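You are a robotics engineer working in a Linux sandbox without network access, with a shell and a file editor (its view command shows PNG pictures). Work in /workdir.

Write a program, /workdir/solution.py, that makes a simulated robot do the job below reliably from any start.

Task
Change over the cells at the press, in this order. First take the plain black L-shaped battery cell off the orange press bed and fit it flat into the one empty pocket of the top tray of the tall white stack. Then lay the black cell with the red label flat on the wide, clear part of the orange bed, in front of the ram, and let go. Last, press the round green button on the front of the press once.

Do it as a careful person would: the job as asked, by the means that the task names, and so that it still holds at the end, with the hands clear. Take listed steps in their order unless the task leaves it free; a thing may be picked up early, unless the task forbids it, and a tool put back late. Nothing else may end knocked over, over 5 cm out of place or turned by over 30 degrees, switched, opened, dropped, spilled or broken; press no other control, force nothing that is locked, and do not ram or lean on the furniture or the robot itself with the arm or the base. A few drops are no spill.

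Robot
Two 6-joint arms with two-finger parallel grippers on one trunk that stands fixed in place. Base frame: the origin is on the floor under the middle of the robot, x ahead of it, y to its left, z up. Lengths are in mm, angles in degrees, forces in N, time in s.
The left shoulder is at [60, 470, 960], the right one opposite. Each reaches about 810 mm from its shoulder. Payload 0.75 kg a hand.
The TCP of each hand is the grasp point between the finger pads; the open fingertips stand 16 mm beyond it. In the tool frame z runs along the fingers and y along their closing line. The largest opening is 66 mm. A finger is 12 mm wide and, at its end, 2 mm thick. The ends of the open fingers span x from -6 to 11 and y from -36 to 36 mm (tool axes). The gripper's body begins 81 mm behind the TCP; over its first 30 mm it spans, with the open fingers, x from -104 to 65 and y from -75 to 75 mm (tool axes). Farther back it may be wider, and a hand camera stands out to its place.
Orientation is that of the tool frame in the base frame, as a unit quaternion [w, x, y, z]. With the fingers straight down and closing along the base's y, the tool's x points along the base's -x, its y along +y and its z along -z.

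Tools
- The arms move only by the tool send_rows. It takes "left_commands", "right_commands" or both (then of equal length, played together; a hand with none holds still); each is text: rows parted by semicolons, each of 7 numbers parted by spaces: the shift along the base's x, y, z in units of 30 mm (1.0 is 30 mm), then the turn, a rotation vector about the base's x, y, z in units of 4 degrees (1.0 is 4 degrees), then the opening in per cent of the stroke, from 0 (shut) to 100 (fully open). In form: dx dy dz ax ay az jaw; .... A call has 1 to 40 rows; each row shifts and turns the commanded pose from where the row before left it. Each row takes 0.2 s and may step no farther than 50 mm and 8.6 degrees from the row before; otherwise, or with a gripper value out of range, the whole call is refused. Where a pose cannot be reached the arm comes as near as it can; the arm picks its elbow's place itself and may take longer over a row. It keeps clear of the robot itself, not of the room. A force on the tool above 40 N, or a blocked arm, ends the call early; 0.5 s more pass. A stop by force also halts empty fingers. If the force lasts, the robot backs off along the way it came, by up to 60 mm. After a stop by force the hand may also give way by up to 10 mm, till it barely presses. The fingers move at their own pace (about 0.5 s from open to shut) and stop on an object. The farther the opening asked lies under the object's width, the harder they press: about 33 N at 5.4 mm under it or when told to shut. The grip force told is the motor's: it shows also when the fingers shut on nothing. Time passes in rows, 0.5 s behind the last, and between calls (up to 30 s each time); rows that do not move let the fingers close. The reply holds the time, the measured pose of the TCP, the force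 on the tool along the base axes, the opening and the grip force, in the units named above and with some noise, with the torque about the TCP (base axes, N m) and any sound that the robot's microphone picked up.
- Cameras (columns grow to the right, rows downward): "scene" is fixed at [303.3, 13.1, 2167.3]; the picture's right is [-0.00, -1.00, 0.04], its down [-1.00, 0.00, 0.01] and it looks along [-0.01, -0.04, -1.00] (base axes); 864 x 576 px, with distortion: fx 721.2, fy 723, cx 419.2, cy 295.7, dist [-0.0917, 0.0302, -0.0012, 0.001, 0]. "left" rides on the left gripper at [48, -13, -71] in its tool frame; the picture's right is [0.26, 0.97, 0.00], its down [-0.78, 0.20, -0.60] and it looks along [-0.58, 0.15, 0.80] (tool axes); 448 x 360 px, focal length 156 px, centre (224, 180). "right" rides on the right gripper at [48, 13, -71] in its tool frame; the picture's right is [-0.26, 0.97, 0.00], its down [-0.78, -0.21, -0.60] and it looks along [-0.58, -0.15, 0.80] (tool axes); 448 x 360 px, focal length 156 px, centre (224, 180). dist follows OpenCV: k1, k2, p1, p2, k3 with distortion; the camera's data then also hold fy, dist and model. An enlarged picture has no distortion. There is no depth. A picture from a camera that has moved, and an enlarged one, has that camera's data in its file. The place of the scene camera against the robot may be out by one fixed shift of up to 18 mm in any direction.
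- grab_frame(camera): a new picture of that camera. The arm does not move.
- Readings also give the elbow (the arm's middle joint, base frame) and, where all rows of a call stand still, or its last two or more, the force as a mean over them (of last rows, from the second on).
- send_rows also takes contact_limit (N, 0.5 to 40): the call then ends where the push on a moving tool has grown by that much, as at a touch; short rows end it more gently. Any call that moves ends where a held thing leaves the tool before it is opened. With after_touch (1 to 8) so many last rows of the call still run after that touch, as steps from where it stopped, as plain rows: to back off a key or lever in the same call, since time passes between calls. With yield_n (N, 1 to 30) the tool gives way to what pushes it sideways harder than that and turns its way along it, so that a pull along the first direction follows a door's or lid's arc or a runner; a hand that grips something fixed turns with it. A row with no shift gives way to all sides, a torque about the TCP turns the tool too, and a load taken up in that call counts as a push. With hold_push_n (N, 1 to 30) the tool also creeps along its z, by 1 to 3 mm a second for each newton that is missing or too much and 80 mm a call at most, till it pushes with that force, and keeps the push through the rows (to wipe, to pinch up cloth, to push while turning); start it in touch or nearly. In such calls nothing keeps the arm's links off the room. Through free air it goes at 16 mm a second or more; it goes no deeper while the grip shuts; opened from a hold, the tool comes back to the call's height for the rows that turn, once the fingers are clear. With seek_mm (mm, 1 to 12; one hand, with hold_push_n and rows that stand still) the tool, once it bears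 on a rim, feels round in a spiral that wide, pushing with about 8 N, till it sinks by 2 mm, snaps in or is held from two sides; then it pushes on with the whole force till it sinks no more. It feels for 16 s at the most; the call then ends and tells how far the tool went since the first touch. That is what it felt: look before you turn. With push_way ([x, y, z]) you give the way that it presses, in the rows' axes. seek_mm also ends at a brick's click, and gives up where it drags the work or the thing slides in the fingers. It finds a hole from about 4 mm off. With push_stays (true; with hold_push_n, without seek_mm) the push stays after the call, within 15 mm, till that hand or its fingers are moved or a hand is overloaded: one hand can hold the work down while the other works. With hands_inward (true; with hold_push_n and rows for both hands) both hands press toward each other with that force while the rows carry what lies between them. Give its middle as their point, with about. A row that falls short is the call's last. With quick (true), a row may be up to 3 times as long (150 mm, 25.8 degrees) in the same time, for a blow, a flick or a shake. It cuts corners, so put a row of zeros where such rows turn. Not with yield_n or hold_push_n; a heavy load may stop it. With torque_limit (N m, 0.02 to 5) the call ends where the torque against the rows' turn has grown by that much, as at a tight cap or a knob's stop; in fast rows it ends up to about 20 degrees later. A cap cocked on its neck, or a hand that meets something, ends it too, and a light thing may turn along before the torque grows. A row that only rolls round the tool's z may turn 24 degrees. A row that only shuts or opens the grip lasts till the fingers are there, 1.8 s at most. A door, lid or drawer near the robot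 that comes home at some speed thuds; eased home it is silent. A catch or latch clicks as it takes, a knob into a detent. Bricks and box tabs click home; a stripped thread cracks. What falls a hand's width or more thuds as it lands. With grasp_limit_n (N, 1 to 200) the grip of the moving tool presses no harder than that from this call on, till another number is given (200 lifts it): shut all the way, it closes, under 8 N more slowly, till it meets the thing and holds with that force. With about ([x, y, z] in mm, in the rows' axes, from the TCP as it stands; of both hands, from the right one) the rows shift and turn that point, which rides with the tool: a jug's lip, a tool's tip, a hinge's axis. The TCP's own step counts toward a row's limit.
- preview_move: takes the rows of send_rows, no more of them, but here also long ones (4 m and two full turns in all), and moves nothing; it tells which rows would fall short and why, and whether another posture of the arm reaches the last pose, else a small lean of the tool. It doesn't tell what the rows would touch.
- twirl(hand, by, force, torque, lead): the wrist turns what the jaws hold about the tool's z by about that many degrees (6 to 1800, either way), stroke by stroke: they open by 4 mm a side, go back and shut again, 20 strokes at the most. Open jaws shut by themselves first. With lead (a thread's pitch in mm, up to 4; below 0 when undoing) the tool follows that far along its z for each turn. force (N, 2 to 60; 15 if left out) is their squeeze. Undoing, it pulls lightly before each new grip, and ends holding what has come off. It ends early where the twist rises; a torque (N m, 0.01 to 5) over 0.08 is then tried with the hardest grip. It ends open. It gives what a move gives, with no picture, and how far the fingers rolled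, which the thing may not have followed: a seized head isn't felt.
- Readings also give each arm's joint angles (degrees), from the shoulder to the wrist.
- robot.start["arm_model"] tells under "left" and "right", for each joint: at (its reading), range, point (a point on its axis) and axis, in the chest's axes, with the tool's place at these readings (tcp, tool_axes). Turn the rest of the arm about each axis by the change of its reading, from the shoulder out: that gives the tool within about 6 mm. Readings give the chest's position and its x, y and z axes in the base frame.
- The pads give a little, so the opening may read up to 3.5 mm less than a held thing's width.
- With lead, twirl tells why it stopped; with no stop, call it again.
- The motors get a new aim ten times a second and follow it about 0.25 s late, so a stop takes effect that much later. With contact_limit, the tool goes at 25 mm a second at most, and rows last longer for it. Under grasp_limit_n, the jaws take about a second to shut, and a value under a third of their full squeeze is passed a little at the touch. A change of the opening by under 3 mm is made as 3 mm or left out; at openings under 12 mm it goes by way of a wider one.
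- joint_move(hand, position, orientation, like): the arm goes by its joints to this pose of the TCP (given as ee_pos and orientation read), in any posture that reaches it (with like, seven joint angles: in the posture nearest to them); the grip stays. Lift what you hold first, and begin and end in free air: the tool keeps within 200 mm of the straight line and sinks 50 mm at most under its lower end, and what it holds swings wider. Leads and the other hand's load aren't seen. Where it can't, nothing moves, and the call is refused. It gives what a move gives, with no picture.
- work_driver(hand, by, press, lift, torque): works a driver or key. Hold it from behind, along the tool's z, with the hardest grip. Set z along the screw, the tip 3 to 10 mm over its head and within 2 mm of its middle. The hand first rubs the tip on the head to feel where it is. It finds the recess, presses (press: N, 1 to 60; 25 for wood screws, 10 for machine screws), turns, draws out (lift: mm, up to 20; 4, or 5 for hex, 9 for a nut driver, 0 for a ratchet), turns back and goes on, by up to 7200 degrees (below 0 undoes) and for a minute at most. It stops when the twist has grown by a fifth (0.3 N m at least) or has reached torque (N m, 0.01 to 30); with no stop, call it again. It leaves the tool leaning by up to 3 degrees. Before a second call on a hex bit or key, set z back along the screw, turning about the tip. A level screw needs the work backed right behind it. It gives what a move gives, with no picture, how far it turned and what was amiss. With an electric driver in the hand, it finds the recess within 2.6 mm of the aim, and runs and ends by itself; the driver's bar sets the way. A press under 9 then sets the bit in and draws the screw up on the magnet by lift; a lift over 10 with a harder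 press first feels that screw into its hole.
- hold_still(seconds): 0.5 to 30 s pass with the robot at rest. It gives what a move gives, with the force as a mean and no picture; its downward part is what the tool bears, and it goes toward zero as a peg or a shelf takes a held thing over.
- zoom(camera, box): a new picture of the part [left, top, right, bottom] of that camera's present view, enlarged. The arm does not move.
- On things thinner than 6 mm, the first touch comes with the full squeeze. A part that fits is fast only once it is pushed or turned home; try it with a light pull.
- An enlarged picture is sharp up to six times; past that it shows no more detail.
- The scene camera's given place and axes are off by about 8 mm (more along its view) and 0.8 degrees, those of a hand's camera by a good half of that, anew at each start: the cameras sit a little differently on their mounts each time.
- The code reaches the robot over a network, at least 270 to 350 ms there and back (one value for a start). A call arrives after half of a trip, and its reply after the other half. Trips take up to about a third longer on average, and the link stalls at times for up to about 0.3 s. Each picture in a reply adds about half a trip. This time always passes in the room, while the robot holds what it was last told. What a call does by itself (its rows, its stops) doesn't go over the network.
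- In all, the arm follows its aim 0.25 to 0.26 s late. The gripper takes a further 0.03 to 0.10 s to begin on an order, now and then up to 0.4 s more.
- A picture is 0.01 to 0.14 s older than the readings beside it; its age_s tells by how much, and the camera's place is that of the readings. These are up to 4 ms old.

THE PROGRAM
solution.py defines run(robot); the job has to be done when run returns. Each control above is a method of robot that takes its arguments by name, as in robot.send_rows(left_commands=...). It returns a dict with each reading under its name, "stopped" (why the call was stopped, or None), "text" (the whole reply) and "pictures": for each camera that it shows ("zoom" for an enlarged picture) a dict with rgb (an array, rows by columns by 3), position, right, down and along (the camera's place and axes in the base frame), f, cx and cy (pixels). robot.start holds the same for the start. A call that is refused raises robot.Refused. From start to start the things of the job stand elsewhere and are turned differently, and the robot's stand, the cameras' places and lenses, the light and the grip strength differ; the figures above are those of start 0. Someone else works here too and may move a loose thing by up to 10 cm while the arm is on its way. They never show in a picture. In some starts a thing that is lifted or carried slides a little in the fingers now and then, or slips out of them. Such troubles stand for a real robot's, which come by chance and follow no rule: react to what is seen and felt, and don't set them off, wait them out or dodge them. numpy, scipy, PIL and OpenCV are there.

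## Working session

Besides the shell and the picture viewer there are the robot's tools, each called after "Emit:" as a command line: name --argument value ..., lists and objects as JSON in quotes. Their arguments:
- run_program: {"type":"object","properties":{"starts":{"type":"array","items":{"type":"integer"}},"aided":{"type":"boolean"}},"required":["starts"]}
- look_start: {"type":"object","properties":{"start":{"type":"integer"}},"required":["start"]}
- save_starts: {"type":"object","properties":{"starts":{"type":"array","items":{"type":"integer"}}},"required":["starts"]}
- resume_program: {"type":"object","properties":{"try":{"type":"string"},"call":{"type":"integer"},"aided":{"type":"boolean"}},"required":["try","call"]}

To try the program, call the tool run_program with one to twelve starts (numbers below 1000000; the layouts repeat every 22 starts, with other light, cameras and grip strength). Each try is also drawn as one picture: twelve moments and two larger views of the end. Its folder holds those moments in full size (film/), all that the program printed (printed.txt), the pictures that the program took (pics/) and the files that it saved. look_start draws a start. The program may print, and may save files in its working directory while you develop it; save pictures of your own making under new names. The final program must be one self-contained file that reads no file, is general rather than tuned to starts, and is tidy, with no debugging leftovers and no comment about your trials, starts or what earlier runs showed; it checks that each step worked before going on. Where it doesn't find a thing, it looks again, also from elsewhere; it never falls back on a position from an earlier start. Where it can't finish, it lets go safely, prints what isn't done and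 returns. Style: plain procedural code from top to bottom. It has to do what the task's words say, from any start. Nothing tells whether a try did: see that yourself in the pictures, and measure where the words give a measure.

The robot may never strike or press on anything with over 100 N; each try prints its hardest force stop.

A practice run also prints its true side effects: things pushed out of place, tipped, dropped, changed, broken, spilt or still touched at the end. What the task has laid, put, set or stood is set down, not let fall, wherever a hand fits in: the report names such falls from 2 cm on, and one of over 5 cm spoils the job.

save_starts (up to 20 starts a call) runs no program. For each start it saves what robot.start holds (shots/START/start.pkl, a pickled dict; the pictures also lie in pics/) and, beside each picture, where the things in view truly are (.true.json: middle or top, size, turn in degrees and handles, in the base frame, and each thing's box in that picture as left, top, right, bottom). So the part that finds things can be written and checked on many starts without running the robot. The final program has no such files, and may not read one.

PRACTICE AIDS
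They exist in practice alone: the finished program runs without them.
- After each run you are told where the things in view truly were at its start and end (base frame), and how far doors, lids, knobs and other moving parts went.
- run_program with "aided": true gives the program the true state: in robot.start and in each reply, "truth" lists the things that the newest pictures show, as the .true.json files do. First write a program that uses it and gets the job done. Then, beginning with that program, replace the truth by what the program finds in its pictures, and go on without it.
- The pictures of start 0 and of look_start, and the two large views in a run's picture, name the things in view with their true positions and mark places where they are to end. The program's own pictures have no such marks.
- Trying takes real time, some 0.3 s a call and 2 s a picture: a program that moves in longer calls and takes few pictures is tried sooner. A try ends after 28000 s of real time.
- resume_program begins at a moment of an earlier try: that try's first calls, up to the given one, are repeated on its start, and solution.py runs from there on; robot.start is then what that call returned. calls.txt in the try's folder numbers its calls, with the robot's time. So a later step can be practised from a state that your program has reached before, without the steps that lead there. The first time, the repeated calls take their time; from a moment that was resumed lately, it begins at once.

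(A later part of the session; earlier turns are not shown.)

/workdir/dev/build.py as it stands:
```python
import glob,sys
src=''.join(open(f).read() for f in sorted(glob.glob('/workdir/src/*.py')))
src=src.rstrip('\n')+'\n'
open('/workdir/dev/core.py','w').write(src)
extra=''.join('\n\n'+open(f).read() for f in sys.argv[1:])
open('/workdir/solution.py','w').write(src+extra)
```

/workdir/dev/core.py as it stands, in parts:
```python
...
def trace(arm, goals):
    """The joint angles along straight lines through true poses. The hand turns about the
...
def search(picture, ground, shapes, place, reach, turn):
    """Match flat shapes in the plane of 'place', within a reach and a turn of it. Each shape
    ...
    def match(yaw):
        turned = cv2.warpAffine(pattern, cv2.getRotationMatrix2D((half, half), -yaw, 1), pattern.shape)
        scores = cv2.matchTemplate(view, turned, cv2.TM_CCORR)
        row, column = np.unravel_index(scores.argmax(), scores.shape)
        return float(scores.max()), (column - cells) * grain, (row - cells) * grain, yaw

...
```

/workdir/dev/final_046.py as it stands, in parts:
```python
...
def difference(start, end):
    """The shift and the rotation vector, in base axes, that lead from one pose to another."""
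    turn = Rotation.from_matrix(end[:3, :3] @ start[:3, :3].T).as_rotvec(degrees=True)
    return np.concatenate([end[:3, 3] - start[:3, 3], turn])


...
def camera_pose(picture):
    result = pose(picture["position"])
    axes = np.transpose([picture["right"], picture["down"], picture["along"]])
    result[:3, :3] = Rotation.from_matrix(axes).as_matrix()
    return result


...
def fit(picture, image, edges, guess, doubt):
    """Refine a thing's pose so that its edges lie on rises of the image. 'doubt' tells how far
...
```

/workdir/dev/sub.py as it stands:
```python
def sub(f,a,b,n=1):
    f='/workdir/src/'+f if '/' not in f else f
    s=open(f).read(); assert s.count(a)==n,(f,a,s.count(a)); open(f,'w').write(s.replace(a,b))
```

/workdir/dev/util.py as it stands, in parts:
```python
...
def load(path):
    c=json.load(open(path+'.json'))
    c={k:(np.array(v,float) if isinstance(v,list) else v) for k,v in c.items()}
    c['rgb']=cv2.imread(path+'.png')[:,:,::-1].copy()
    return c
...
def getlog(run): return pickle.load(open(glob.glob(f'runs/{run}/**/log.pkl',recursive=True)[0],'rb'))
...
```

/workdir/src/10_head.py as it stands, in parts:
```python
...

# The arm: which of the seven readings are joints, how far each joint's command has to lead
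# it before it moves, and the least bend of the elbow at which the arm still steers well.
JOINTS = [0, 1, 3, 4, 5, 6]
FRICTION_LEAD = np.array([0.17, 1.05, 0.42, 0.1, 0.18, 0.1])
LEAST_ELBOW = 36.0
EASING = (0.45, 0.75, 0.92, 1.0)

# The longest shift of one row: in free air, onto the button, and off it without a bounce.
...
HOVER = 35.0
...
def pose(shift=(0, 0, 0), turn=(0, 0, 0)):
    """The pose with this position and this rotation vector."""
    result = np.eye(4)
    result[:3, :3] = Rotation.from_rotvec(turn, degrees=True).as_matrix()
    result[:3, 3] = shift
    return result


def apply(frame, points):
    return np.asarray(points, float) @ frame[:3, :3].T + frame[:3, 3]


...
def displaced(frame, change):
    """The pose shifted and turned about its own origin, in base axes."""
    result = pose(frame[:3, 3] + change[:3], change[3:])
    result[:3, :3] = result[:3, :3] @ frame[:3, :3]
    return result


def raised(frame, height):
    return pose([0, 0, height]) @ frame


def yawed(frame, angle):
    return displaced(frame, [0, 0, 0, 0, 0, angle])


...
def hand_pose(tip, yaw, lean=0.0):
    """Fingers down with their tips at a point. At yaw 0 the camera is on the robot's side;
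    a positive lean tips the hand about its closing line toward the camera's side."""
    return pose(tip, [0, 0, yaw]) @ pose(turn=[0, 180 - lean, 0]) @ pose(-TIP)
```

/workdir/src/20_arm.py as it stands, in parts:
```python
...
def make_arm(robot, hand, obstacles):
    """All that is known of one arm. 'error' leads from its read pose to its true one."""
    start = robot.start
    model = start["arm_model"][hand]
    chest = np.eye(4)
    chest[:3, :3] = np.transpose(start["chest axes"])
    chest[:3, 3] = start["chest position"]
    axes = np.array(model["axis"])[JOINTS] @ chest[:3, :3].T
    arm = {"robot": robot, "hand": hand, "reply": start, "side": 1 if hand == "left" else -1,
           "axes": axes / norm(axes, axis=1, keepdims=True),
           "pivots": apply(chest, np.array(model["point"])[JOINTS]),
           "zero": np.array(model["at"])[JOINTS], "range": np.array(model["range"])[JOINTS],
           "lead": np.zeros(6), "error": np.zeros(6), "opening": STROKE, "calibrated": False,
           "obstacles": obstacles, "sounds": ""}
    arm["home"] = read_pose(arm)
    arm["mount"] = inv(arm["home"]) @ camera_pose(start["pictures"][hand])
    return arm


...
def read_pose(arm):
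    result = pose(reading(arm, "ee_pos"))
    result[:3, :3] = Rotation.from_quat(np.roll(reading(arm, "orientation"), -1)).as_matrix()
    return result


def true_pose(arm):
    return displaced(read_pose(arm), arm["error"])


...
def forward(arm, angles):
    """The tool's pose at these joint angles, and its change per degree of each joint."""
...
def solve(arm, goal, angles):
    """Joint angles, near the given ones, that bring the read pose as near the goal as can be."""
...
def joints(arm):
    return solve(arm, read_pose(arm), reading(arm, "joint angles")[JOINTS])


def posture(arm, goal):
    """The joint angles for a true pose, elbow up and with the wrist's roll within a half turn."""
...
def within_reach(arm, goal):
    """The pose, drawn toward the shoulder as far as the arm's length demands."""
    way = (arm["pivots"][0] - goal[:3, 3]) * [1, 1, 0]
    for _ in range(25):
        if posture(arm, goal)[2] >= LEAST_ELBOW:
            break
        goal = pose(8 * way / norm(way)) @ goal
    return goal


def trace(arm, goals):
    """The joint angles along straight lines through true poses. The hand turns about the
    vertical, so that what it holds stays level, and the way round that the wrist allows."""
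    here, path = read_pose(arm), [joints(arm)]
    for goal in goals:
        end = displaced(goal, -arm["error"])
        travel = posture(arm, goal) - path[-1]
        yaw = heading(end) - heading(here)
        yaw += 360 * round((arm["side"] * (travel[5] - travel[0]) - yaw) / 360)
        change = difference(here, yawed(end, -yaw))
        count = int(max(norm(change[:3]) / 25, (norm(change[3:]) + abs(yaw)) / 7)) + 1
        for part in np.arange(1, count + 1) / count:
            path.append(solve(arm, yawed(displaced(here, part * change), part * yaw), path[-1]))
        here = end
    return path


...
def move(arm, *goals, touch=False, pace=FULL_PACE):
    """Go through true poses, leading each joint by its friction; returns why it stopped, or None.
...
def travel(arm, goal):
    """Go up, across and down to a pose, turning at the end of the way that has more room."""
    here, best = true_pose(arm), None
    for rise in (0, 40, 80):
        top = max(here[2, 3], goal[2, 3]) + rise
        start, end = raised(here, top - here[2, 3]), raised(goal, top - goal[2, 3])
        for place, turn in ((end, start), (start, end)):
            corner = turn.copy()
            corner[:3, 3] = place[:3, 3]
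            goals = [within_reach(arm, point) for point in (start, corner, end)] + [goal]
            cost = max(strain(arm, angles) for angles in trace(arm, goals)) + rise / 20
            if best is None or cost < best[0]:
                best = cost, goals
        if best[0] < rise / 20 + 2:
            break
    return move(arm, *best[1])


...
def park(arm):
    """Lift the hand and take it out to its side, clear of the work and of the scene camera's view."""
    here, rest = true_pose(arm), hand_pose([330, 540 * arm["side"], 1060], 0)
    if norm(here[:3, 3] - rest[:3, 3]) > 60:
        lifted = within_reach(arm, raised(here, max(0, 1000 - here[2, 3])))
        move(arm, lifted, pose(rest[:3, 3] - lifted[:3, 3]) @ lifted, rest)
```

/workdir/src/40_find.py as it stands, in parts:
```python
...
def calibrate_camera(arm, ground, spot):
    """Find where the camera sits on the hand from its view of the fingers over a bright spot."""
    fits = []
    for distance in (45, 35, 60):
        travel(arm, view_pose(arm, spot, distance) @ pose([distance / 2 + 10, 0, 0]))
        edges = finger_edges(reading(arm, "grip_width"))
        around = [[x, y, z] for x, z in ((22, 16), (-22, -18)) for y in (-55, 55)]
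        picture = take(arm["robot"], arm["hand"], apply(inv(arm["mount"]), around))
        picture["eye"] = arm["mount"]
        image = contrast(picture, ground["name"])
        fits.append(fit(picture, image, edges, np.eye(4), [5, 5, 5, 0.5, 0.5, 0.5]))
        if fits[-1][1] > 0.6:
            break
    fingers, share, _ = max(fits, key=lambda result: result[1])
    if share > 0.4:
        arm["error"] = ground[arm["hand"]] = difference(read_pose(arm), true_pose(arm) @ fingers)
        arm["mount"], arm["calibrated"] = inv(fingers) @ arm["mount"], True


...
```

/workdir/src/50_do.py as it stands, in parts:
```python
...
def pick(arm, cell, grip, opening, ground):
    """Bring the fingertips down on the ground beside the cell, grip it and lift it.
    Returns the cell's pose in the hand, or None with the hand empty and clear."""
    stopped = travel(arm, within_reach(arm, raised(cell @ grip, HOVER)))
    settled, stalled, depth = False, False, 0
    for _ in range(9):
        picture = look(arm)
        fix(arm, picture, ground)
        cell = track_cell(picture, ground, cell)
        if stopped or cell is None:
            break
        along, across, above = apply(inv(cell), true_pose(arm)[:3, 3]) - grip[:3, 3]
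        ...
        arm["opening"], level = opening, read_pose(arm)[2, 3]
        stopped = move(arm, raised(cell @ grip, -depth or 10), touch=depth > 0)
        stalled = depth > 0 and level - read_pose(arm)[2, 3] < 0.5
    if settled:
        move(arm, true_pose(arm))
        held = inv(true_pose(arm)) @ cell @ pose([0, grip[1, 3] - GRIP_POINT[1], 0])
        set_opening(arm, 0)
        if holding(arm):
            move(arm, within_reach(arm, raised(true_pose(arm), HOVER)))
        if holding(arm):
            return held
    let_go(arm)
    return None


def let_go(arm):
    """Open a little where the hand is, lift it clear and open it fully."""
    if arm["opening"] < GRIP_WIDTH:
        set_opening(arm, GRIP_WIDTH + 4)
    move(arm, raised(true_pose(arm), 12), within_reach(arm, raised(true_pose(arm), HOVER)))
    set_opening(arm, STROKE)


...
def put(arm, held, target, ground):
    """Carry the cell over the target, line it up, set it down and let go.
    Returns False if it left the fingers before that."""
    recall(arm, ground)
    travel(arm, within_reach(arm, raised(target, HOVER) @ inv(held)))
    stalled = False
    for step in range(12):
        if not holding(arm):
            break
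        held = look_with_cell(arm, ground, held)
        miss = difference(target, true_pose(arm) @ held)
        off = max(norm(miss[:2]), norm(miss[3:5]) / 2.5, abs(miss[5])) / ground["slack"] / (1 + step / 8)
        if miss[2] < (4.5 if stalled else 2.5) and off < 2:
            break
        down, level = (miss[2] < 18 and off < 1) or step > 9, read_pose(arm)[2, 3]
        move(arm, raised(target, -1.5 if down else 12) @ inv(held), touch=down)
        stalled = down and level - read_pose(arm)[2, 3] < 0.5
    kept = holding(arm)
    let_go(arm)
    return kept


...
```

```bash
cd /workdir; python3 - <<'E'
import glob,re,numpy as np
R=[]
for f in sorted(glob.glob('runs/0[2-4]*/trace.txt')):
    if int(f[5:8])<28: continue
    L=open(f).read().split('\n')
    for i,l in enumerate(L):
        if re.search(r'set_opening@\d+ 0 ',l) and 'move@' in L[i-1] and 'measure_cell' in L[i-2]:
            m=re.search(r'([lr]) \[(.*?)\] miss \[(.*?)\].* e(\d+)',L[i-1]); c=re.search(r'\[(.*?)\]',L[i-2])
            R.append((m[1],float(m[2].split()[2])-float(c[1].split()[2]),float(m[3].split()[2]),int(m[4]),float(l.split()[3]),f[5:-10]))
for h in 'lr':
    A=np.array([r[1:5] for r in R if r[0]==h]); print(h,len(A)); print(np.round(np.percentile(A,[0,5,50,95,100],axis=0),1))
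for r in R:
    if r[1]+r[2]>4.6 or r[2]>.7 or r[4]<30: print(r)
E
cat > solution.py <<'E'
import numpy as np
def show(r):
    print(r["clock"], r["left_ee_pos"], r["left_joint angles"], [l[:170] for l in r["text"].split("\n") if "reach" in l])
def run(robot):
    show(robot.start)
    p = np.array(robot.start["left_ee_pos"]); w = np.array([60, 470, 0]) - p * [1, 1, 0]; w /= np.linalg.norm(w)
    for d in (10, 25, 45):
        print(d, robot.preview_move(left_commands="%f %f 0 0 0 0 100" % tuple(w[:2] * d / 30))["text"][:400])
    show(robot.send_rows(left_commands="%f %f 0 0 0 0 100" % tuple(w[:2] * 25 / 30)))
    p = np.array(robot.hold_still(seconds=0.5)["left_ee_pos"])
    a = list(robot.start["left_joint angles"]); a[3] = 45; a[1] -= 20; a[5] -= 20
    show(robot.joint_move(hand="left", position=list(p + 25 * w + [0, 0, 10]), orientation=robot.start["left_orientation"], like=a))
E
```

```text
l 44
[[-2.00e+00 -6.00e-01  3.90e+01  0.00e+00]
 [ 7.00e-01 -2.00e-01  4.54e+01  3.46e+01]
 [ 3.30e+00  1.00e-01  6.35e+01  3.49e+01]
 [ 6.10e+00  4.00e-01  9.80e+01  3.51e+01]
 [ 6.20e+00  2.00e+00  1.03e+02  3.51e+01]]
r 45
[[ 2.00e-01 -1.20e+00  5.10e+01  3.46e+01]
 [ 5.00e-01 -8.00e-01  5.18e+01  3.47e+01]
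 [ 3.00e+00  1.00e-01  1.24e+02  3.49e+01]
 [ 4.10e+00  2.00e-01  1.26e+02  3.51e+01]
 [ 4.20e+00  6.00e-01  1.27e+02  3.51e+01]]
('l', 4.899999999999977, 0.1, 81, 34.7, '028_start30')
('l', 4.5, 0.3, 103, 34.9, '028_start33')
('l', 3.7999999999999545, 2.0, 45, 34.9, '028_start36')
('l', 4.899999999999977, 0.2, 81, 34.7, '029_start30')
('l', 6.100000000000023, 0.0, 98, 34.9, '030_start36')
('l', 6.2000000000000455, 0.3, 97, 0.0, '030_start36')
('l', 6.2000000000000455, 0.4, 98, 0.0, '030_start36')
('l', 6.0, 0.4, 96, 34.9, '030_start36')
('l', 6.100000000000023, 0.4, 94, 34.7, '030_start36')
```

Emit:
resume_program --try "046_start80" --call 44 --aided true

```text
start 80: the program ran to its end; ended at 102 s after 6 calls; force stops 0; side effects: none; picture: runs/049_start80/film.png
truly, at the start (base frame, mm): battery cell middle [432.0, 38.0, 877.0], turned -110.0 degrees; top tray middle right pocket top [429.0, 251.0, 860.0], turned -89.0 degrees; red-flagged battery cell middle [390.0, -290.0, 762.0], turned -90.0 degrees; orange press bed top [425.0, 48.0, 875.0], turned -90.0 degrees; green press button middle [368.0, -60.0, 836.0], slid to -0.0 (shut 0.0, open 3.0); cell tabs middle [368.0, 219.0, 863.0], turned to 12.7 degrees (shut 0.0, open 20.0); battery cell middle [330.0, 249.0, 862.0], turned -89.0 degrees; cell tabs middle [364.0, 343.0, 863.0], turned to 17.4 degrees (shut 0.0, open 20.0); cell tabs middle [456.0, -3.0, 878.0], turned to 18.0 degrees (shut 0.0, open 20.0); cell tray middle [426.0, 313.0, 861.0], turned -89.0 degrees; counter reset button middle [371.0, -8.0, 836.0], slid to -0.0 (shut 0.0, open 2.0); cell tray middle [426.0, 313.0, 852.0], turned -89.0 degrees; battery cell middle [327.0, 373.0, 862.0], turned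 -88.0 degrees; cell tray middle [426.0, 313.0, 842.0], turned -89.0 degrees; press ram middle [529.0, 0.0, 931.0], slid to 0.0 (shut 0.0, open 10.0); battery cell middle [527.0, 253.0, 862.0], turned -89.0 degrees
truly, at the end (base frame, mm): battery cell middle [432.0, 38.0, 877.0], turned -110.0 degrees; top tray middle right pocket top [429.0, 251.0, 860.0], turned -89.0 degrees; red-flagged battery cell middle [390.0, -290.0, 762.0], turned -90.0 degrees; orange press bed top [425.0, 48.0, 875.0], turned -90.0 degrees; green press button middle [368.0, -60.0, 836.0], slid to -0.0 (shut 0.0, open 3.0); cell tabs middle [456.0, -3.0, 878.0], turned to 18.0 degrees (shut 0.0, open 20.0); counter reset button middle [371.0, -8.0, 836.0], slid to -0.0 (shut 0.0, open 2.0); press ram middle [529.0, 0.0, 931.0], slid to 0.0 (shut 0.0, open 10.0); cell tabs middle [368.0, 219.0, 863.0], turned to 12.7 degrees (shut 0.0, open 20.0); press power switch middle [348.0, -70.0, 789.0], turned to 22.0 degrees (shut -22.0, open 22.0); battery cell middle [330.0, 249.0, 862.0], turned -89.0 degrees; battery cell middle [527.0, 253.0, 862.0], turned -89.0 degrees; cell tabs middle [565.0, 224.0, 863.0], turned to 16.5 degrees (shut 0.0, open 20.0); cell tray middle [426.0, 313.0, 861.0], turned -89.0 degrees; cell tray middle [426.0, 313.0, 852.0], turned -89.0 degrees; cell tray middle [426.0, 313.0, 842.0], turned -89.0 degrees
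truly, parts that move: green press button slides from 0 (shut) to 3 (open) mm: -0 at the start, -0 to -0 on the way, -0 at the end; cell tabs turns from 0 (shut) to 20 (open) degrees: 12.7 at the start, 12.7 to 12.7 on the way, 12.7 at the end; cell tabs turns from 0 (shut) to 20 (open) degrees: 17.4 at the start, 17.4 to 17.4 on the way, 17.4 at the end; cell tabs turns from 0 (shut) to 20 (open) degrees: 18 at the start, 18 to 18 on the way, 18 at the end; counter reset button slides from 0 (shut) to 2 (open) mm: -0 at the start, -0 to -0 on the way, -0 at the end; press ram slides from 0 (shut) to 10 (open) mm: 0 at the start, 0 to 0 on the way, 0 at the end; press power switch turns from -22 (shut) to 22 (open) degrees: 22 at the start, 22 to 22 on the way, 22 at the end; cell tabs turns from 0 (shut) to 20 (open) degrees: 16.5 at the start, 16.5 to 16.5 on the way, 16.5 at the end
96.6 [419.7, 26.0, 926.6] [54.2, 66.4, 0.0, 4.6, -10.0, 112.2, 111.1] ['left hand out of reach, approached as far as the arm can: row 3 (row 3: joint 3 at its end (1 is at the shoulder); short by 2.0 mm and 3.0 degrees)']
10 left hand would fall short: row 1 (row 1: joint 3 at its end (1 is at the shoulder); short by 10.0 mm and 0.0 degrees; another posture of the arm reaches the last pose)
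25 left hand would fall short: row 1 (row 1: joint 3 at its end (1 is at the shoulder); short by 24.0 mm and 0.0 degrees; another posture of the arm reaches the last pose)
45 left hand would fall short: row 1 (row 1: joint 3 at its end (1 is at the shoulder); short by 44.0 mm and 0.0 degrees; another posture of the arm reaches the last pose)
98.7 [419.2, 26.3, 933.6] [54.2, 66.1, 0.0, 3.8, -10.0, 112.7, 110.9] ['left hand out of reach, approached as far as the arm can: row 1 (row 1: joint 3 at its end (1 is at the shoulder); short by 24.0 mm and 0.0 degrees)']
102.0 [408.1, 39.5, 942.3] [54.3, 66.3, 0.0, 1.8, -10.1, 118.5, 110.5] []
```

```bash
cd /workdir; cat > solution.py <<'E'
import numpy as np
def show(r):
    print(r["clock"], r["left_ee_pos"], r["left_orientation"], r["left_joint angles"], r["stopped"], [l[:250] for l in r["text"].split("\n") if not l.startswith(("left_","right","chest","clock"))])
def run(robot):
    show(robot.start)
    p = np.array(robot.start["left_ee_pos"]); w = np.array([60, 470, 0]) - p * [1, 1, 0]; w /= np.linalg.norm(w)
    try:
        show(robot.joint_move(hand="left", position=list(p + 70 * w + [0, 0, 30]), orientation=robot.start["left_orientation"]))
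    except robot.Refused as e: print(e)
    show(robot.send_rows(left_commands="0 0 0 0 0 0 100;0 0 0 0 0 0 100"))
E
```

```text
(no output)
```

Emit:
resume_program --try "046_start80" --call 44 --aided true

```text
start 80: the program ran to its end; ended at 100 s after 2 calls; force stops 0; side effects: none; picture: runs/050_start80/film.png
truly, at the start (base frame, mm): battery cell middle [432.0, 38.0, 877.0], turned -110.0 degrees; top tray middle right pocket top [429.0, 251.0, 860.0], turned -89.0 degrees; red-flagged battery cell middle [390.0, -290.0, 762.0], turned -90.0 degrees; orange press bed top [425.0, 48.0, 875.0], turned -90.0 degrees; green press button middle [368.0, -60.0, 836.0], slid to -0.0 (shut 0.0, open 3.0); cell tabs middle [368.0, 219.0, 863.0], turned to 12.7 degrees (shut 0.0, open 20.0); battery cell middle [330.0, 249.0, 862.0], turned -89.0 degrees; cell tabs middle [364.0, 343.0, 863.0], turned to 17.4 degrees (shut 0.0, open 20.0); cell tabs middle [456.0, -3.0, 878.0], turned to 18.0 degrees (shut 0.0, open 20.0); cell tray middle [426.0, 313.0, 861.0], turned -89.0 degrees; counter reset button middle [371.0, -8.0, 836.0], slid to -0.0 (shut 0.0, open 2.0); cell tray middle [426.0, 313.0, 852.0], turned -89.0 degrees; battery cell middle [327.0, 373.0, 862.0], turned -88.0 degrees; cell tray middle [426.0, 313.0, 842.0], turned -89.0 degrees; press ram middle [529.0, 0.0, 931.0], slid to 0.0 (shut 0.0, open 10.0); battery cell middle [527.0, 253.0, 862.0], turned -89.0 degrees
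truly, at the end (base frame, mm): battery cell middle [432.0, 38.0, 877.0], turned -110.0 degrees; top tray middle right pocket top [429.0, 251.0, 860.0], turned -89.0 degrees; red-flagged battery cell middle [390.0, -290.0, 762.0], turned -90.0 degrees; orange press bed top [425.0, 48.0, 875.0], turned -90.0 degrees; green press button middle [368.0, -60.0, 836.0], slid to -0.0 (shut 0.0, open 3.0); cell tabs middle [456.0, -3.0, 878.0], turned to 18.0 degrees (shut 0.0, open 20.0); press ram middle [529.0, 0.0, 931.0], slid to 0.0 (shut 0.0, open 10.0); counter reset button middle [371.0, -8.0, 836.0], slid to -0.0 (shut 0.0, open 2.0); cell tabs middle [368.0, 219.0, 863.0], turned to 12.7 degrees (shut 0.0, open 20.0); press power switch middle [348.0, -70.0, 789.0], turned to 22.0 degrees (shut -22.0, open 22.0); battery cell middle [330.0, 249.0, 862.0], turned -89.0 degrees; battery cell middle [527.0, 253.0, 862.0], turned -89.0 degrees; cell tabs middle [565.0, 224.0, 863.0], turned to 16.5 degrees (shut 0.0, open 20.0); cell tray middle [426.0, 313.0, 861.0], turned -89.0 degrees; cell tray middle [426.0, 313.0, 852.0], turned -89.0 degrees; cell tray middle [426.0, 313.0, 842.0], turned -89.0 degrees
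truly, parts that move: green press button slides from 0 (shut) to 3 (open) mm: -0 at the start, -0 to -0 on the way, -0 at the end; cell tabs turns from 0 (shut) to 20 (open) degrees: 12.7 at the start, 12.7 to 12.7 on the way, 12.7 at the end; cell tabs turns from 0 (shut) to 20 (open) degrees: 17.4 at the start, 17.4 to 17.4 on the way, 17.4 at the end; cell tabs turns from 0 (shut) to 20 (open) degrees: 18 at the start, 18 to 18 on the way, 18 at the end; counter reset button slides from 0 (shut) to 2 (open) mm: -0 at the start, -0 to -0 on the way, -0 at the end; press ram slides from 0 (shut) to 10 (open) mm: 0 at the start, 0 to 0 on the way, 0 at the end; press power switch turns from -22 (shut) to 22 (open) degrees: 22 at the start, 22 to 22 on the way, 22 at the end; cell tabs turns from 0 (shut) to 20 (open) degrees: 16.5 at the start, 16.5 to 16.5 on the way, 16.5 at the end
96.6 [419.7, 26.0, 926.6] [0.078, -0.501, 0.861, 0.038] [54.2, 66.4, 0.0, 4.6, -10.0, 112.2, 111.1] None ['left hand out of reach, approached as far as the arm can: row 3 (row 3: joint 3 at its end (1 is at the shoulder); short by 2.0 mm and 3.0 degrees)', "left joints allow a turn about the tool's z of: [280.0, -60.0]", 'stops so far: 1']
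98.8 [405.6, 42.2, 953.7] [0.074, -0.503, 0.858, 0.068] [54.4, 65.1, 0.0, 1.8, -10.5, 119.7, 110.4] None ['stops so far: 1']
100.1 [405.6, 42.2, 953.8] [0.075, -0.503, 0.858, 0.068] [54.4, 65.1, 0.0, 1.8, -10.5, 119.7, 110.4] None ["left joints allow a turn about the tool's z of: [290.0, -60.0]", 'stops so far: 1']
```

```bash
cd /workdir; cp -r src src_046; python3 - <<'E'
import re
def sub(f,a,b):
    s=open('src/'+f).read(); assert s.count(a)==1,(f,a,s.count(a)); open('src/'+f,'w').write(s.replace(a,b))
sub('10_head.py','''# The arm: which of the seven readings are joints, how far each joint's command has to lead
# it before it moves, and the least bend of the elbow at which the arm still steers well.
''','''# The arm: which of the seven readings are joints, how far each joint's command has to lead
# it before it moves, and the least bend of the elbow at which the arm still steers well,
# with the distance from shoulder to wrist at that bend.
''')
sub('10_head.py','LEAST_ELBOW = 36.0\n','LEAST_ELBOW = 36.0\nARM_LENGTH = 591.0\n')
sub('20_arm.py','''    way = (arm["pivots"][0] - goal[:3, 3]) * [1, 1, 0]
    for _ in range(25):
        if posture(arm, goal)[2] >= LEAST_ELBOW:
            break
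        goal = pose(8 * way / norm(way)) @ goal
    return goal
''','''    wrist = apply(displaced(goal, -arm["error"]) @ inv(arm["home"]), arm["pivots"][4])
    x, y, z = wrist - arm["pivots"][1]
    excess = 1 - np.sqrt(max(ARM_LENGTH ** 2 - z ** 2, 0)) / np.hypot(x, y)
    return pose(max(excess, 0) * np.array([-x, -y, 0])) @ goal
''')
sub('20_arm.py','''    """The joint angles along straight lines through true poses. The hand turns about the
    vertical, so that what it holds stays level, and the way round that the wrist allows."""
    here, path = read_pose(arm), [joints(arm)]
    for goal in goals:
        end = displaced(goal, -arm["error"])
        travel = posture(arm, goal) - path[-1]
''','''    """The joint angles along straight lines through true poses, kept within reach. The hand turns
    about the vertical, so that what it holds stays level, and the way round that the wrist allows."""
    here, path = true_pose(arm), [joints(arm)]
    for goal in goals:
        end = within_reach(arm, goal)
        swing = posture(arm, end) - path[-1]
''')
sub('20_arm.py','(travel[5] - travel[0])','(swing[5] - swing[0])')
sub('20_arm.py','''            path.append(solve(arm, yawed(displaced(here, part * change), part * yaw), path[-1]))
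''','''            point = within_reach(arm, yawed(displaced(here, part * change), part * yaw))
            path.append(solve(arm, displaced(point, -arm["error"]), path[-1]))
''')
sub('20_arm.py','''            goals = [within_reach(arm, point) for point in (start, corner, end)] + [goal]
''','''            goals = [start, corner, end, goal]
''')
sub('20_arm.py','lifted = within_reach(arm, raised(here, max(0, 1000 - here[2, 3])))','lifted = raised(here, max(0, 1000 - here[2, 3]))')
sub('40_find.py','''        fits.append(fit(picture, image, edges, np.eye(4), [5, 5, 5, 0.5, 0.5, 0.5]))
        if fits[-1][1] > 0.6:
            break
    fingers, share, _ = max(fits, key=lambda result: result[1])
''','''        fits += [fit(picture, image, edges, pose([x, y, z]), [5, 5, 5, 0.5, 0.5, 0.5])
                 for x in (-5, 5) for y in (-4, 4) for z in (-5, 5)]
        fingers, share, _ = max(fits, key=lambda result: result[2])
        if share > 0.6:
            break
''')
sub('50_do.py','travel(arm, within_reach(arm, raised(cell @ grip, HOVER)))','travel(arm, raised(cell @ grip, HOVER))')
sub('50_do.py','move(arm, within_reach(arm, raised(true_pose(arm), HOVER)))','move(arm, raised(true_pose(arm), HOVER))')
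sub('50_do.py','raised(true_pose(arm), 12), within_reach(arm, raised(true_pose(arm), HOVER)))','raised(true_pose(arm), 12), raised(true_pose(arm), HOVER))')
sub('50_do.py','travel(arm, within_reach(arm, raised(target, HOVER) @ inv(held)))','travel(arm, raised(target, HOVER) @ inv(held))')
E
python3 dev/build.py; grep -n within_reach solution.py; cp solution.py dev/cand.py
cat > dev/t45.py <<'E'
from util import *
import sys, types
sys.path.insert(0,'/workdir/dev')
import final_046 as O, cand as N
from numpy.linalg import inv, norm
from scipy.spatial.transform import Rotation as R
np.set_printoptions(precision=1,suppress=True,linewidth=200)
start,log=getlog('047_start80')
rob=types.SimpleNamespace(start=start)
for S in (O,N):
    arm=S.make_arm(rob,'left',[]); nom=arm['mount']
    arm['obstacles']+=[(S.pose([435,2,875]),*b) for b in S.PRESS_BOXES]
    p=load('runs/046_start80/pics/036_zoom'); rp=S.camera_pose(p)@inv(nom)
    arm['reply']=dict(start); arm['reply']['left_ee_pos']=rp[:3,3]; arm['reply']['left_orientation']=np.roll(R.from_matrix(rp[:3,:3]).as_quat(),1)
    arm['reply']['left_joint angles']=[54.2,47.8,0,40.8,-8.2,94.9,-57.3]
    arm['error']=np.array([10.3,5.2,-1.3,-0.4,1.9,0.7])
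    cell=S.pose([442.1,40.3,872.7],[0,0,-110])
    g=cell@S.pose([0,-9,0])@S.hand_pose(S.GRIP_POINT+[0,0,.7],0,-8)
    def mv(arm,*goals):
        path=S.trace(arm,goals)
        print(np.array([a[2] for a in path]).round()); print(np.array([S.apply(S.displaced(S.forward(arm,a)[0],arm['error']),S.TIP)[2] for a in path]).round())
    S.move=mv
    S.travel(arm,S.within_reach(arm,S.raised(g,35)))
for f in sorted(glob.glob('runs/040*/log.pkl'))[:6]:
    st,_=pickle.load(open(f,'rb'))
    for h in ('left','right'):
        arm=N.make_arm(types.SimpleNamespace(start=st),h,[]); fr,_=N.forward(arm,np.array([30,40,36,5,80,20.])); print(round(norm(N.apply(fr@inv(arm['home']),arm['pivots'][4])-arm['pivots'][1]),1),end=' ')
E
python3 dev/t45.py
```

```text
214:def within_reach(arm, goal):
227:        end = within_reach(arm, goal)
234:            point = within_reach(arm, yawed(displaced(here, part * change), part * yaw))
299:        goal = within_reach(arm, raised(goal, 10))
552:    return within_reach(arm, hand_pose(point, bearing(arm, point), lean) @ pose([0, 0, -distance]))
[41. 41. 37. 37. 37.]
[911. 911. 911. 911. 910.]
[41. 41. 37. 37. 37.]
[911. 911. 911. 911. 910.]
591.7 591.7 591.8 591.7 591.8 591.8 591.8 591.7 591.7 591.7 591.8 591.8 
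```

```bash
cd /workdir; sed -i 's/\[0,0,.7\],0,-8)/[0,0,.7],180,8)/' dev/t45.py; python3 dev/t45.py
```

```text
[41. 39. 37. 41. 40. 39. 38. 37. 37. 38. 38. 39. 40. 42. 43. 44. 46. 47. 48. 49. 50. 51. 51. 51. 51. 51. 50. 50. 48. 47. 45. 43. 41. 40. 39.]
[911. 931. 951. 951. 951. 951. 951. 951. 951. 951. 951. 951. 951. 951. 951. 950. 950. 950. 950. 950. 950. 950. 950. 950. 950. 950. 950. 950. 950. 950. 950. 950. 950. 930. 910.]
[41. 39. 37. 37. 37. 37. 37. 37. 37. 37. 37. 38. 39. 41. 42. 43. 44. 45. 46. 47. 48. 48. 48. 48. 48. 48. 47. 46. 45. 43. 41. 39. 37. 38. 39.]
[911. 931. 951. 951. 951. 951. 951. 951. 951. 951. 951. 951. 950. 950. 950. 950. 950. 950. 950. 950. 950. 950. 950. 950. 950. 950. 950. 950. 950. 950. 950. 950. 950. 930. 910.]
591.7 591.7 591.8 591.7 591.8 591.8 591.8 591.7 591.7 591.7 591.8 591.8 
```

```bash
cd /workdir; cat > solution.py <<'E'
def run(robot):
    r = robot.start
    print(r["clock"], r["left_ee_pos"], r["left_orientation"], r["left_joint angles"], r["left_contact_force"], r["stopped"], [l[:250] for l in r["text"].split("\n") if not l.startswith(("left_","right","chest","clock"))])
E
```

```text
(no output)
```

Emit:
resume_program --try "046_start80" --call 27 --aided true

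```text
start 80: the program ran to its end; ended at 75 s after 0 calls; force stops 0; side effects: none; picture: runs/051_start80/film.png
truly, at the start (base frame, mm): battery cell middle [432.0, 38.0, 877.0], turned -110.0 degrees; top tray middle right pocket top [429.0, 251.0, 860.0], turned -89.0 degrees; red-flagged battery cell middle [390.0, -290.0, 762.0], turned -90.0 degrees; orange press bed top [425.0, 48.0, 875.0], turned -90.0 degrees; green press button middle [368.0, -60.0, 836.0], slid to -0.0 (shut 0.0, open 3.0); cell tabs middle [368.0, 219.0, 863.0], turned to 12.7 degrees (shut 0.0, open 20.0); battery cell middle [330.0, 249.0, 862.0], turned -89.0 degrees; cell tabs middle [364.0, 343.0, 863.0], turned to 17.4 degrees (shut 0.0, open 20.0); cell tabs middle [456.0, -3.0, 878.0], turned to 18.0 degrees (shut 0.0, open 20.0); cell tray middle [426.0, 313.0, 861.0], turned -89.0 degrees; counter reset button middle [371.0, -8.0, 836.0], slid to -0.0 (shut 0.0, open 2.0); cell tray middle [426.0, 313.0, 852.0], turned -89.0 degrees; battery cell middle [327.0, 373.0, 862.0], turned -88.0 degrees; cell tray middle [426.0, 313.0, 842.0], turned -89.0 degrees; press ram middle [529.0, 0.0, 931.0], slid to 0.0 (shut 0.0, open 10.0); battery cell middle [527.0, 253.0, 862.0], turned -89.0 degrees
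truly, at the end (base frame, mm): battery cell middle [432.0, 38.0, 877.0], turned -110.0 degrees; top tray middle right pocket top [429.0, 251.0, 860.0], turned -89.0 degrees; red-flagged battery cell middle [390.0, -290.0, 762.0], turned -90.0 degrees; green press button middle [368.0, -60.0, 836.0], slid to -0.0 (shut 0.0, open 3.0); cell tabs middle [456.0, -3.0, 878.0], turned to 18.0 degrees (shut 0.0, open 20.0); counter reset button middle [371.0, -8.0, 836.0], slid to -0.0 (shut 0.0, open 2.0); press ram middle [529.0, 0.0, 931.0], slid to 0.0 (shut 0.0, open 10.0); cell tabs middle [368.0, 219.0, 863.0], turned to 12.7 degrees (shut 0.0, open 20.0); press power switch middle [348.0, -70.0, 789.0], turned to 22.0 degrees (shut -22.0, open 22.0); battery cell middle [330.0, 249.0, 862.0], turned -89.0 degrees; battery cell middle [527.0, 253.0, 862.0], turned -89.0 degrees; cell tabs middle [565.0, 224.0, 863.0], turned to 16.5 degrees (shut 0.0, open 20.0); cell tray middle [426.0, 313.0, 861.0], turned -89.0 degrees; cell tray middle [426.0, 313.0, 852.0], turned -89.0 degrees; cell tray middle [426.0, 313.0, 842.0], turned -89.0 degrees; cell tray middle [426.0, 313.0, 833.0], turned -89.0 degrees
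truly, parts that move: green press button slides from 0 (shut) to 3 (open) mm: -0 at the start, -0 to -0 on the way, -0 at the end; cell tabs turns from 0 (shut) to 20 (open) degrees: 12.7 at the start, 12.7 to 12.7 on the way, 12.7 at the end; cell tabs turns from 0 (shut) to 20 (open) degrees: 17.4 at the start, 17.4 to 17.4 on the way, 17.4 at the end; cell tabs turns from 0 (shut) to 20 (open) degrees: 18 at the start, 18 to 18 on the way, 18 at the end; counter reset button slides from 0 (shut) to 2 (open) mm: -0 at the start, -0 to -0 on the way, -0 at the end; press ram slides from 0 (shut) to 10 (open) mm: 0 at the start, 0 to 0 on the way, 0 at the end; press power switch turns from -22 (shut) to 22 (open) degrees: 22 at the start, 22 to 22 on the way, 22 at the end; cell tabs turns from 0 (shut) to 20 (open) degrees: 17.4 at the start, 17.4 to 17.4 on the way, 17.4 at the end
74.6 [411.8, 40.1, 935.4] [0.065, -0.57, 0.816, 0.068] [53.4, 61.8, 0.0, 12.3, -8.3, 113.3, 120.4] [-2.1, 2.4, 3.5] None ["left joints allow a turn about the tool's z of: [0.0, 0.0]"]
```

Emit:
resume_program --try "046_start80" --call 24 --aided true

```text
start 80: the program ran to its end; ended at 63 s after 0 calls; force stops 0; side effects: none; picture: runs/052_start80/film.png
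truly, at the start (base frame, mm): battery cell middle [432.0, 38.0, 877.0], turned -110.0 degrees; top tray middle right pocket top [429.0, 251.0, 860.0], turned -89.0 degrees; red-flagged battery cell middle [390.0, -290.0, 762.0], turned -90.0 degrees; orange press bed top [425.0, 48.0, 875.0], turned -90.0 degrees; green press button middle [368.0, -60.0, 836.0], slid to -0.0 (shut 0.0, open 3.0); cell tabs middle [368.0, 219.0, 863.0], turned to 12.7 degrees (shut 0.0, open 20.0); battery cell middle [330.0, 249.0, 862.0], turned -89.0 degrees; cell tabs middle [364.0, 343.0, 863.0], turned to 17.4 degrees (shut 0.0, open 20.0); cell tabs middle [456.0, -3.0, 878.0], turned to 18.0 degrees (shut 0.0, open 20.0); cell tray middle [426.0, 313.0, 861.0], turned -89.0 degrees; counter reset button middle [371.0, -8.0, 836.0], slid to -0.0 (shut 0.0, open 2.0); cell tray middle [426.0, 313.0, 852.0], turned -89.0 degrees; battery cell middle [327.0, 373.0, 862.0], turned -88.0 degrees; cell tray middle [426.0, 313.0, 842.0], turned -89.0 degrees; press ram middle [529.0, 0.0, 931.0], slid to 0.0 (shut 0.0, open 10.0); battery cell middle [527.0, 253.0, 862.0], turned -89.0 degrees
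truly, at the end (base frame, mm): battery cell middle [432.0, 38.0, 877.0], turned -110.0 degrees; top tray middle right pocket top [429.0, 251.0, 860.0], turned -89.0 degrees; red-flagged battery cell middle [390.0, -290.0, 762.0], turned -90.0 degrees; green press button middle [368.0, -60.0, 836.0], slid to -0.0 (shut 0.0, open 3.0); cell tabs middle [456.0, -3.0, 878.0], turned to 18.0 degrees (shut 0.0, open 20.0); counter reset button middle [371.0, -8.0, 836.0], slid to -0.0 (shut 0.0, open 2.0); press ram middle [529.0, 0.0, 931.0], slid to 0.0 (shut 0.0, open 10.0); press power switch middle [348.0, -70.0, 789.0], turned to 22.0 degrees (shut -22.0, open 22.0); cell tabs middle [368.0, 219.0, 863.0], turned to 12.7 degrees (shut 0.0, open 20.0); battery cell middle [330.0, 249.0, 862.0], turned -89.0 degrees; battery cell middle [527.0, 253.0, 862.0], turned -89.0 degrees; cell tabs middle [565.0, 224.0, 863.0], turned to 16.5 degrees (shut 0.0, open 20.0); cell tray middle [426.0, 313.0, 861.0], turned -89.0 degrees; cell tray middle [426.0, 313.0, 852.0], turned -89.0 degrees; cell tray middle [426.0, 313.0, 842.0], turned -89.0 degrees; cell tray middle [426.0, 313.0, 833.0], turned -89.0 degrees
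truly, parts that move: green press button slides from 0 (shut) to 3 (open) mm: -0 at the start, -0 to -0 on the way, -0 at the end; cell tabs turns from 0 (shut) to 20 (open) degrees: 12.7 at the start, 12.7 to 12.7 on the way, 12.7 at the end; cell tabs turns from 0 (shut) to 20 (open) degrees: 17.4 at the start, 17.4 to 17.4 on the way, 17.4 at the end; cell tabs turns from 0 (shut) to 20 (open) degrees: 18 at the start, 18 to 18 on the way, 18 at the end; counter reset button slides from 0 (shut) to 2 (open) mm: -0 at the start, -0 to -0 on the way, -0 at the end; press ram slides from 0 (shut) to 10 (open) mm: 0 at the start, 0 to 0 on the way, 0 at the end; press power switch turns from -22 (shut) to 22 (open) degrees: 22 at the start, 22 to 22 on the way, 22 at the end; cell tabs turns from 0 (shut) to 20 (open) degrees: 17.4 at the start, 17.4 to 17.4 on the way, 17.4 at the end
63.3 [404.6, 37.8, 926.2] [-0.031, 0.822, 0.565, 0.071] [54.4, 48.3, 0.0, 40.0, -8.3, 95.0, -57.2] [11.3, -14.7, -3.6] None ["left joints allow a turn about the tool's z of: [110.0, -230.0]"]
```

```bash
cd /workdir; python3 dev/build.py; cat > dev/t46.py <<'E'
from util import *
import sys, types
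sys.path.insert(0,'/workdir/dev')
import final_046 as S
from numpy.linalg import inv, norm
np.set_printoptions(precision=1,suppress=True,linewidth=200)
for run in sys.argv[1:]:
    st,log=getlog(run); rob=types.SimpleNamespace(start=st)
    A={h:S.make_arm(rob,h,[]) for h in ('left','right')}; C={h:A[h]['home'].copy() for h in A}
    print(run)
    for i,(n,k,o) in enumerate(log):
        if n!='send_rows': continue
        h=list(k)[0].split('_')[0]; a=A[h]; before=S.read_pose(a); a['reply']=o
        rows=np.array([[float(x) for x in r.split()] for r in k[h+'_commands'].split(';')])
        for r in rows: C[h]=S.displaced(C[h],np.r_[r[:3]*30,r[3:6]*4])
        note=''
        if o['stopped'] or 'out of reach' in o['text']: note='RESET'; 
        rp=S.read_pose(a); j=S.joints(a)
        if len(rows)>12 or note: print(i+1,h[0],len(rows),'yaw %4.0f'%(rows[:,5].sum()*4),S.difference(rp,C[h]),'joint',S.solve(a,C[h],j)-j,'e%d'%j[2],note)
        if note: C[h]=rp
E
python3 dev/t46.py 047_start82 040_start63
```

```text
047_start82
1 l 24 yaw    0 [ 1.  -0.4 -3.9  1.  -0.8  0.1] joint [ 0.7 -0.6  1.2 -0.7 -1.8  0.7] e101 
2 r 24 yaw   -0 [-0.9  0.8 -0.7 -1.3 -1.  -0.1] joint [ 0.8 -1.1  1.1 -0.9 -1.4  0.8] e101 
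5 l 21 yaw  -21 [-3.8  0.6  6.1  0.1 -1.9  0. ] joint [ 0.5 -1.9  1.3 -0.9 -1.2  0.5] e82 
7 l 19 yaw   -8 [ 0.5 -1.4 -8.7  1.1 -0.3  0.2] joint [ 0.8  1.3  0.3 -1.9 -1.   2.2] e119 
11 l 26 yaw   30 [ 3.4 -1.1 -3.6  1.   0.1  0.2] joint [ 1.2  0.5  0.3 -1.1 -0.8  1.3] e106 
13 l 38 yaw  -48 [ 0.7 -2.2 -6.4  0.6 -0.4  0.1] joint [ 0.4  0.8  0.  -0.8 -0.5  0.7] e72 
15 l 36 yaw -142 [  16.9  -32.5 -108.2   -1.    -1.7   -9.7] joint [  1.3   5.6  10.5  -1.  -18.4  -7.5] e33 RESET
20 l 15 yaw   -8 [ 1.8 -2.2 -1.6 -0.1 -0.3  0.1] joint [ 0.1  0.6 -0.8 -0.2 -0.1  0.2] e45 
31 l 40 yaw  205 [ 0.5 -2.5  8.9 -1.9 -3.   0.3] joint [ 0.3 -2.5  1.8 -0.  -2.9  0.5] e94 
32 l 17 yaw   75 [-1.3 -1.5 -8.2  0.3 -1.1 -0.1] joint [ 0.7  0.   1.6 -0.9 -2.4  1. ] e94 
44 l 36 yaw  -90 [-3.7 -2.  -2.3 -0.4 -2.1 -0.5] joint [-0.4 -2.1  2.3  0.9 -2.2 -0.8] e105 
45 r 40 yaw   53 [ 0.4  3.1  0.5  0.2 -1.3 -0.3] joint [ 0.5 -0.1  0.3 -1.1 -1.1  0.7] e40 
47 r 13 yaw   -1 [-0.1  2.5 -3.6 -0.4 -0.9 -0.4] joint [ 0.5  0.5 -0.2 -1.4 -0.5  1.3] e62 
49 r 40 yaw  -54 [ 3.1  0.9 -3.6 -1.1 -0.1 -0.3] joint [ 1.2  0.2  0.5 -1.1 -1.2  1.3] e104 
52 r 32 yaw   28 [ 0.4  0.9 -7.3 -0.9 -0.2 -0.4] joint [ 0.8  1.3  0.1 -2.4 -1.1  2.8] e131 
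54 r 20 yaw   63 [ 0.7  1.2 -6.6 -0.5 -0.8 -0.5] joint [ 0.6  0.8  0.5  1.  -2.2 -0.6] e125 
65 r 27 yaw   -2 [ 1.4  2.9  4.4  0.6 -1.4 -0.1] joint [ 0.3 -0.4  0.1 -0.9 -1.1  0.3] e47 
75 r 36 yaw  -89 [ 0.5  5.5 -6.3  0.5  0.1 -0.4] joint [-0.   1.6 -1.7  0.2 -0.   0.4] e101 
84 r 31 yaw   -0 [ 7.8  4.6 -4.1  0.6 -0.4 -0.7] joint [-0.8  1.6 -2.2 -0.3  0.1  0.2] e96 
85 r 31 yaw    0 [ 1.3  1.3 -2.1  0.5 -0.3 -0.9] joint [-0.   0.9 -1.   0.2  0.7  0.6] e96 
90 r 40 yaw    2 [ 2.6  0.1 -6.5 -1.1 -0.1  0.2] joint [ 0.9  0.2  1.1 -1.1 -1.6  0.6] e104 
040_start63
1 l 24 yaw    0 [-2.2 -0.7 -1.2  1.4 -1.2  0.1] joint [ 0.7 -1.4  1.5 -1.  -1.6  0.8] e101 
2 r 25 yaw   -0 [-1.2  1.9 -0.6 -1.6 -1.   0. ] joint [ 1.2 -1.2  1.3 -1.3 -1.5  1.1] e101 
5 l 23 yaw  -24 [-2.7  1.8  5.   0.4 -1.8  0.3] joint [ 0.5 -1.6  1.2 -1.1 -1.1  0.7] e81 
7 l 19 yaw   -5 [ 1.2 -0.7 -7.9  1.1 -0.3  0.1] joint [ 0.6  1.2  0.2 -1.8 -0.9  1.9] e119 
9 l 28 yaw   32 [ 2.2  0.8 -5.6  1.1  0.4  0.3] joint [ 0.8  0.4  0.7 -1.2 -1.   1.1] e104 
11 l 39 yaw  -50 [-0.1 -1.3  1.9 -0.  -1.2  0.1] joint [ 0.5 -0.4  0.4 -1.1 -0.7  0.8] e67 
13 l 27 yaw  -98 [ 1.2  0.1 -4.4 -0.9 -1.4  0.4] joint [ 0.1 -1.8  4.1 -0.5 -4.   0.5] e40 
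22 l 25 yaw   58 [ 0.5 -0.3 -8.1  0.9 -1.3  0.3] joint [ 0.7  0.4  1.1 -1.7 -2.   1.8] e96 
36 l 37 yaw   90 [ 2.1  0.6 -6.2  1.1  0.3  0.6] joint [ 0.8  0.4  0.8 -1.2 -1.1  1.4] e103 
37 r 40 yaw   52 [ 1.   2.  -4.5 -0.5 -1.  -0.3] joint [ 0.5  0.3  0.3 -1.3 -0.9  0.6] e48 
42 r 40 yaw  -53 [ 2.5  1.2 -5.3 -1.2  0.2 -0.3] joint [ 1.2  0.4  0.7 -1.2 -1.   1.4] e102 
45 r 30 yaw   26 [ 1.7  1.3 -8.5 -1.1 -0.1 -0.5] joint [ 0.8  1.7 -0.2 -2.1 -1.   2.8] e128 
47 r 21 yaw   65 [ 1.1  0.8 -8.1 -0.4 -1.2 -0.6] joint [ 0.5  0.8  0.8  1.  -2.9 -0.7] e122 
58 r 26 yaw   -2 [ 0.8  4.2 -1.  -0.2 -1.7 -0.3] joint [ 0.7  0.2 -0.3 -1.6 -1.   0.8] e39 
70 r 36 yaw  -89 [ 1.5  5.1 -9.1  0.5  0.4 -0.9] joint [-0.2  2.  -2.1  0.7  0.   0.4] e104 
79 r 24 yaw    0 [ 7.7  3.2 -5.1  0.2  0.3 -1.2] joint [-0.8  1.7 -2.4  0.8  0.1 -0.6] e101 
80 r 37 yaw   -0 [ 2.1  6.4  8.   1.8 -0.4 -1. ] joint [ 0.  -0.1 -1.7  0.7  0.6  0.2] e102 
85 r 40 yaw   -1 [ 3.2  1.9 -7.9 -1.3  0.5 -0. ] joint [ 1.5  0.7  0.9 -1.3 -1.3  1.5] e104 
```

```bash
cd /workdir; python3 - <<'E'
import pickle,glob,collections,re
c=collections.Counter()
for f in sorted(glob.glob('runs/0[2-4]*/log.pkl')):
    if int(f[5:8]) not in (22,28,30,33,40,47): continue
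    st,log=pickle.load(open(f,'rb'))
    for n,k,o in log:
        if o.get('stopped'): c[re.sub(r'\d+','N',o['stopped'])]+=1
for k,v in c.items(): print(v,k)
E
python3 - <<'E'
def sub(f,a,b):
    s=open('/workdir/src/'+f).read(); assert s.count(a)==1,(f,a,s.count(a)); open('/workdir/src/'+f,'w').write(s.replace(a,b))
sub('20_arm.py','''    """All that is known of one arm. 'error' leads from its read pose to its true one."""''',
'''    """All that is known of one arm. 'error' leads from its read pose to its true one, and
    'command' is the pose that its motors were last told."""''')
sub('20_arm.py','''    arm["home"] = read_pose(arm)
''','''    arm["home"] = arm["command"] = read_pose(arm)
''')
E
grep -n "def send" -A48 src/20_arm.py
```

```text
13 stopped in row N (right hand): the held thing left the tool; the commanded pose is now the measured one
5 stopped in row N (left hand): the held thing left the tool; the commanded pose is now the measured one
4 stopped in row N (left hand): the force on the tool passed its limit at N N (the readings are from after the stop); the commanded pose is now the measured one
109:def send(arm, steps, pace=FULL_PACE):
110-    """Play steps (shift and rotation vector); returns why the robot stopped, or None."""
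111-    rows = []
112-    for change in steps:
113-        count = int(max(norm(change[:3]) / pace, norm(change[3:]) / 8.4)) + 1
114-        numbers = [*change[:3] / count / 30, *change[3:] / count / 4, 100 * arm["opening"] / STROKE]
115-        rows += [" ".join(f"{number:.4f}" for number in numbers)] * count
116-    for first in range(0, len(rows), 40):
117-        commands = {arm["hand"] + "_commands": ";".join(rows[first:first + 40])}
118-        try:
119-            arm["reply"] = arm["robot"].send_rows(**commands)
120-        except arm["robot"].Refused as refusal:
121-            return f"refused: {refusal}"
122-        arm["sounds"] += " ".join(line for line in arm["reply"]["text"].split("\n") if "heard" in line)
123-        if arm["reply"]["stopped"]:
124-            return arm["reply"]["stopped"]
125-    return None
126-
127-
128-def move(arm, *goals, touch=False, pace=FULL_PACE):
129-    """Go through true poses, leading each joint by its friction; returns why it stopped, or None.
130-    With 'touch' the last pose may lie behind a surface, on which the hand then rests."""
131-    path, lead = trace(arm, goals), arm["lead"]
132-    path[-1:] = [path[-2] + part * (path[-1] - path[-2]) for part in EASING]
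133-    aims = [forward(arm, path[0] + lead)[0]]
134-    for last, angles in zip(path, path[1:]):
135-        lead = np.clip(lead + 20 * (angles - last), -FRICTION_LEAD, FRICTION_LEAD)
136-        aims.append(forward(arm, angles + lead)[0])
137-    stopped = send(arm, [difference(*pair) for pair in zip(aims, aims[1:])] + [np.zeros(6)] * 2, pace)
138-    reached = joints(arm)
139-    arm["lead"] = lead + path[-1] - reached
140-    if stopped:
141-        arm["lead"] = np.zeros(6)
142-    elif not touch:
143-        stuck = np.clip(arm["lead"], -FRICTION_LEAD, FRICTION_LEAD)
144-        arm["lead"] = np.where(abs(reached - path[0]) > 0.3, lead, stuck)
145-    return stopped
146-
147-
148-def back_off(arm, shift):
149-    """Draw the hand back slowly and straight. A lead for friction would make it waver."""
150-    aim = pose(shift) @ forward(arm, joints(arm) + arm["lead"])[0]
151-    stopped = send(arm, [np.append(shift, [0, 0, 0])], RELEASE_PACE)
152-    arm["lead"] = np.zeros(6) if stopped else solve(arm, aim, joints(arm)) - joints(arm)
153-
154-
155-def clearance(arm, points):
156-    """The least distance between points in the room and the obstacles found so far."""
157-    least = np.inf
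```

```bash
cd /workdir; python3 - <<'E'
import pickle,glob,re
for f in sorted(glob.glob('runs/0[2-4]*/log.pkl')):
    if int(f[5:8]) not in (22,28,33,40): continue
    st,log=pickle.load(open(f,'rb')); tr=open(f.replace('log.pkl','trace.txt')).read().split('\n')
    for i,(n,k,o) in enumerate(log):
        if 'out of reach' in o.get('text',''):
            nxt=[l for l in tr if re.match(r' *(%d|%d) move'%(i+1,i+2),l)]
            print(f[5:-8],len(list(k.values())[0].split(';')),'rows',round(o['clock']-log[i-1][2]['clock'],1),'s',re.search(r'can: (row \d+)',o['text'])[1],[re.search(r'miss \[.*?\]',l)[0] for l in nxt])
E
```

```text
Traceback (most recent call last):
  File "<stdin>", line 8, in <module>
KeyError: 'clock'
```

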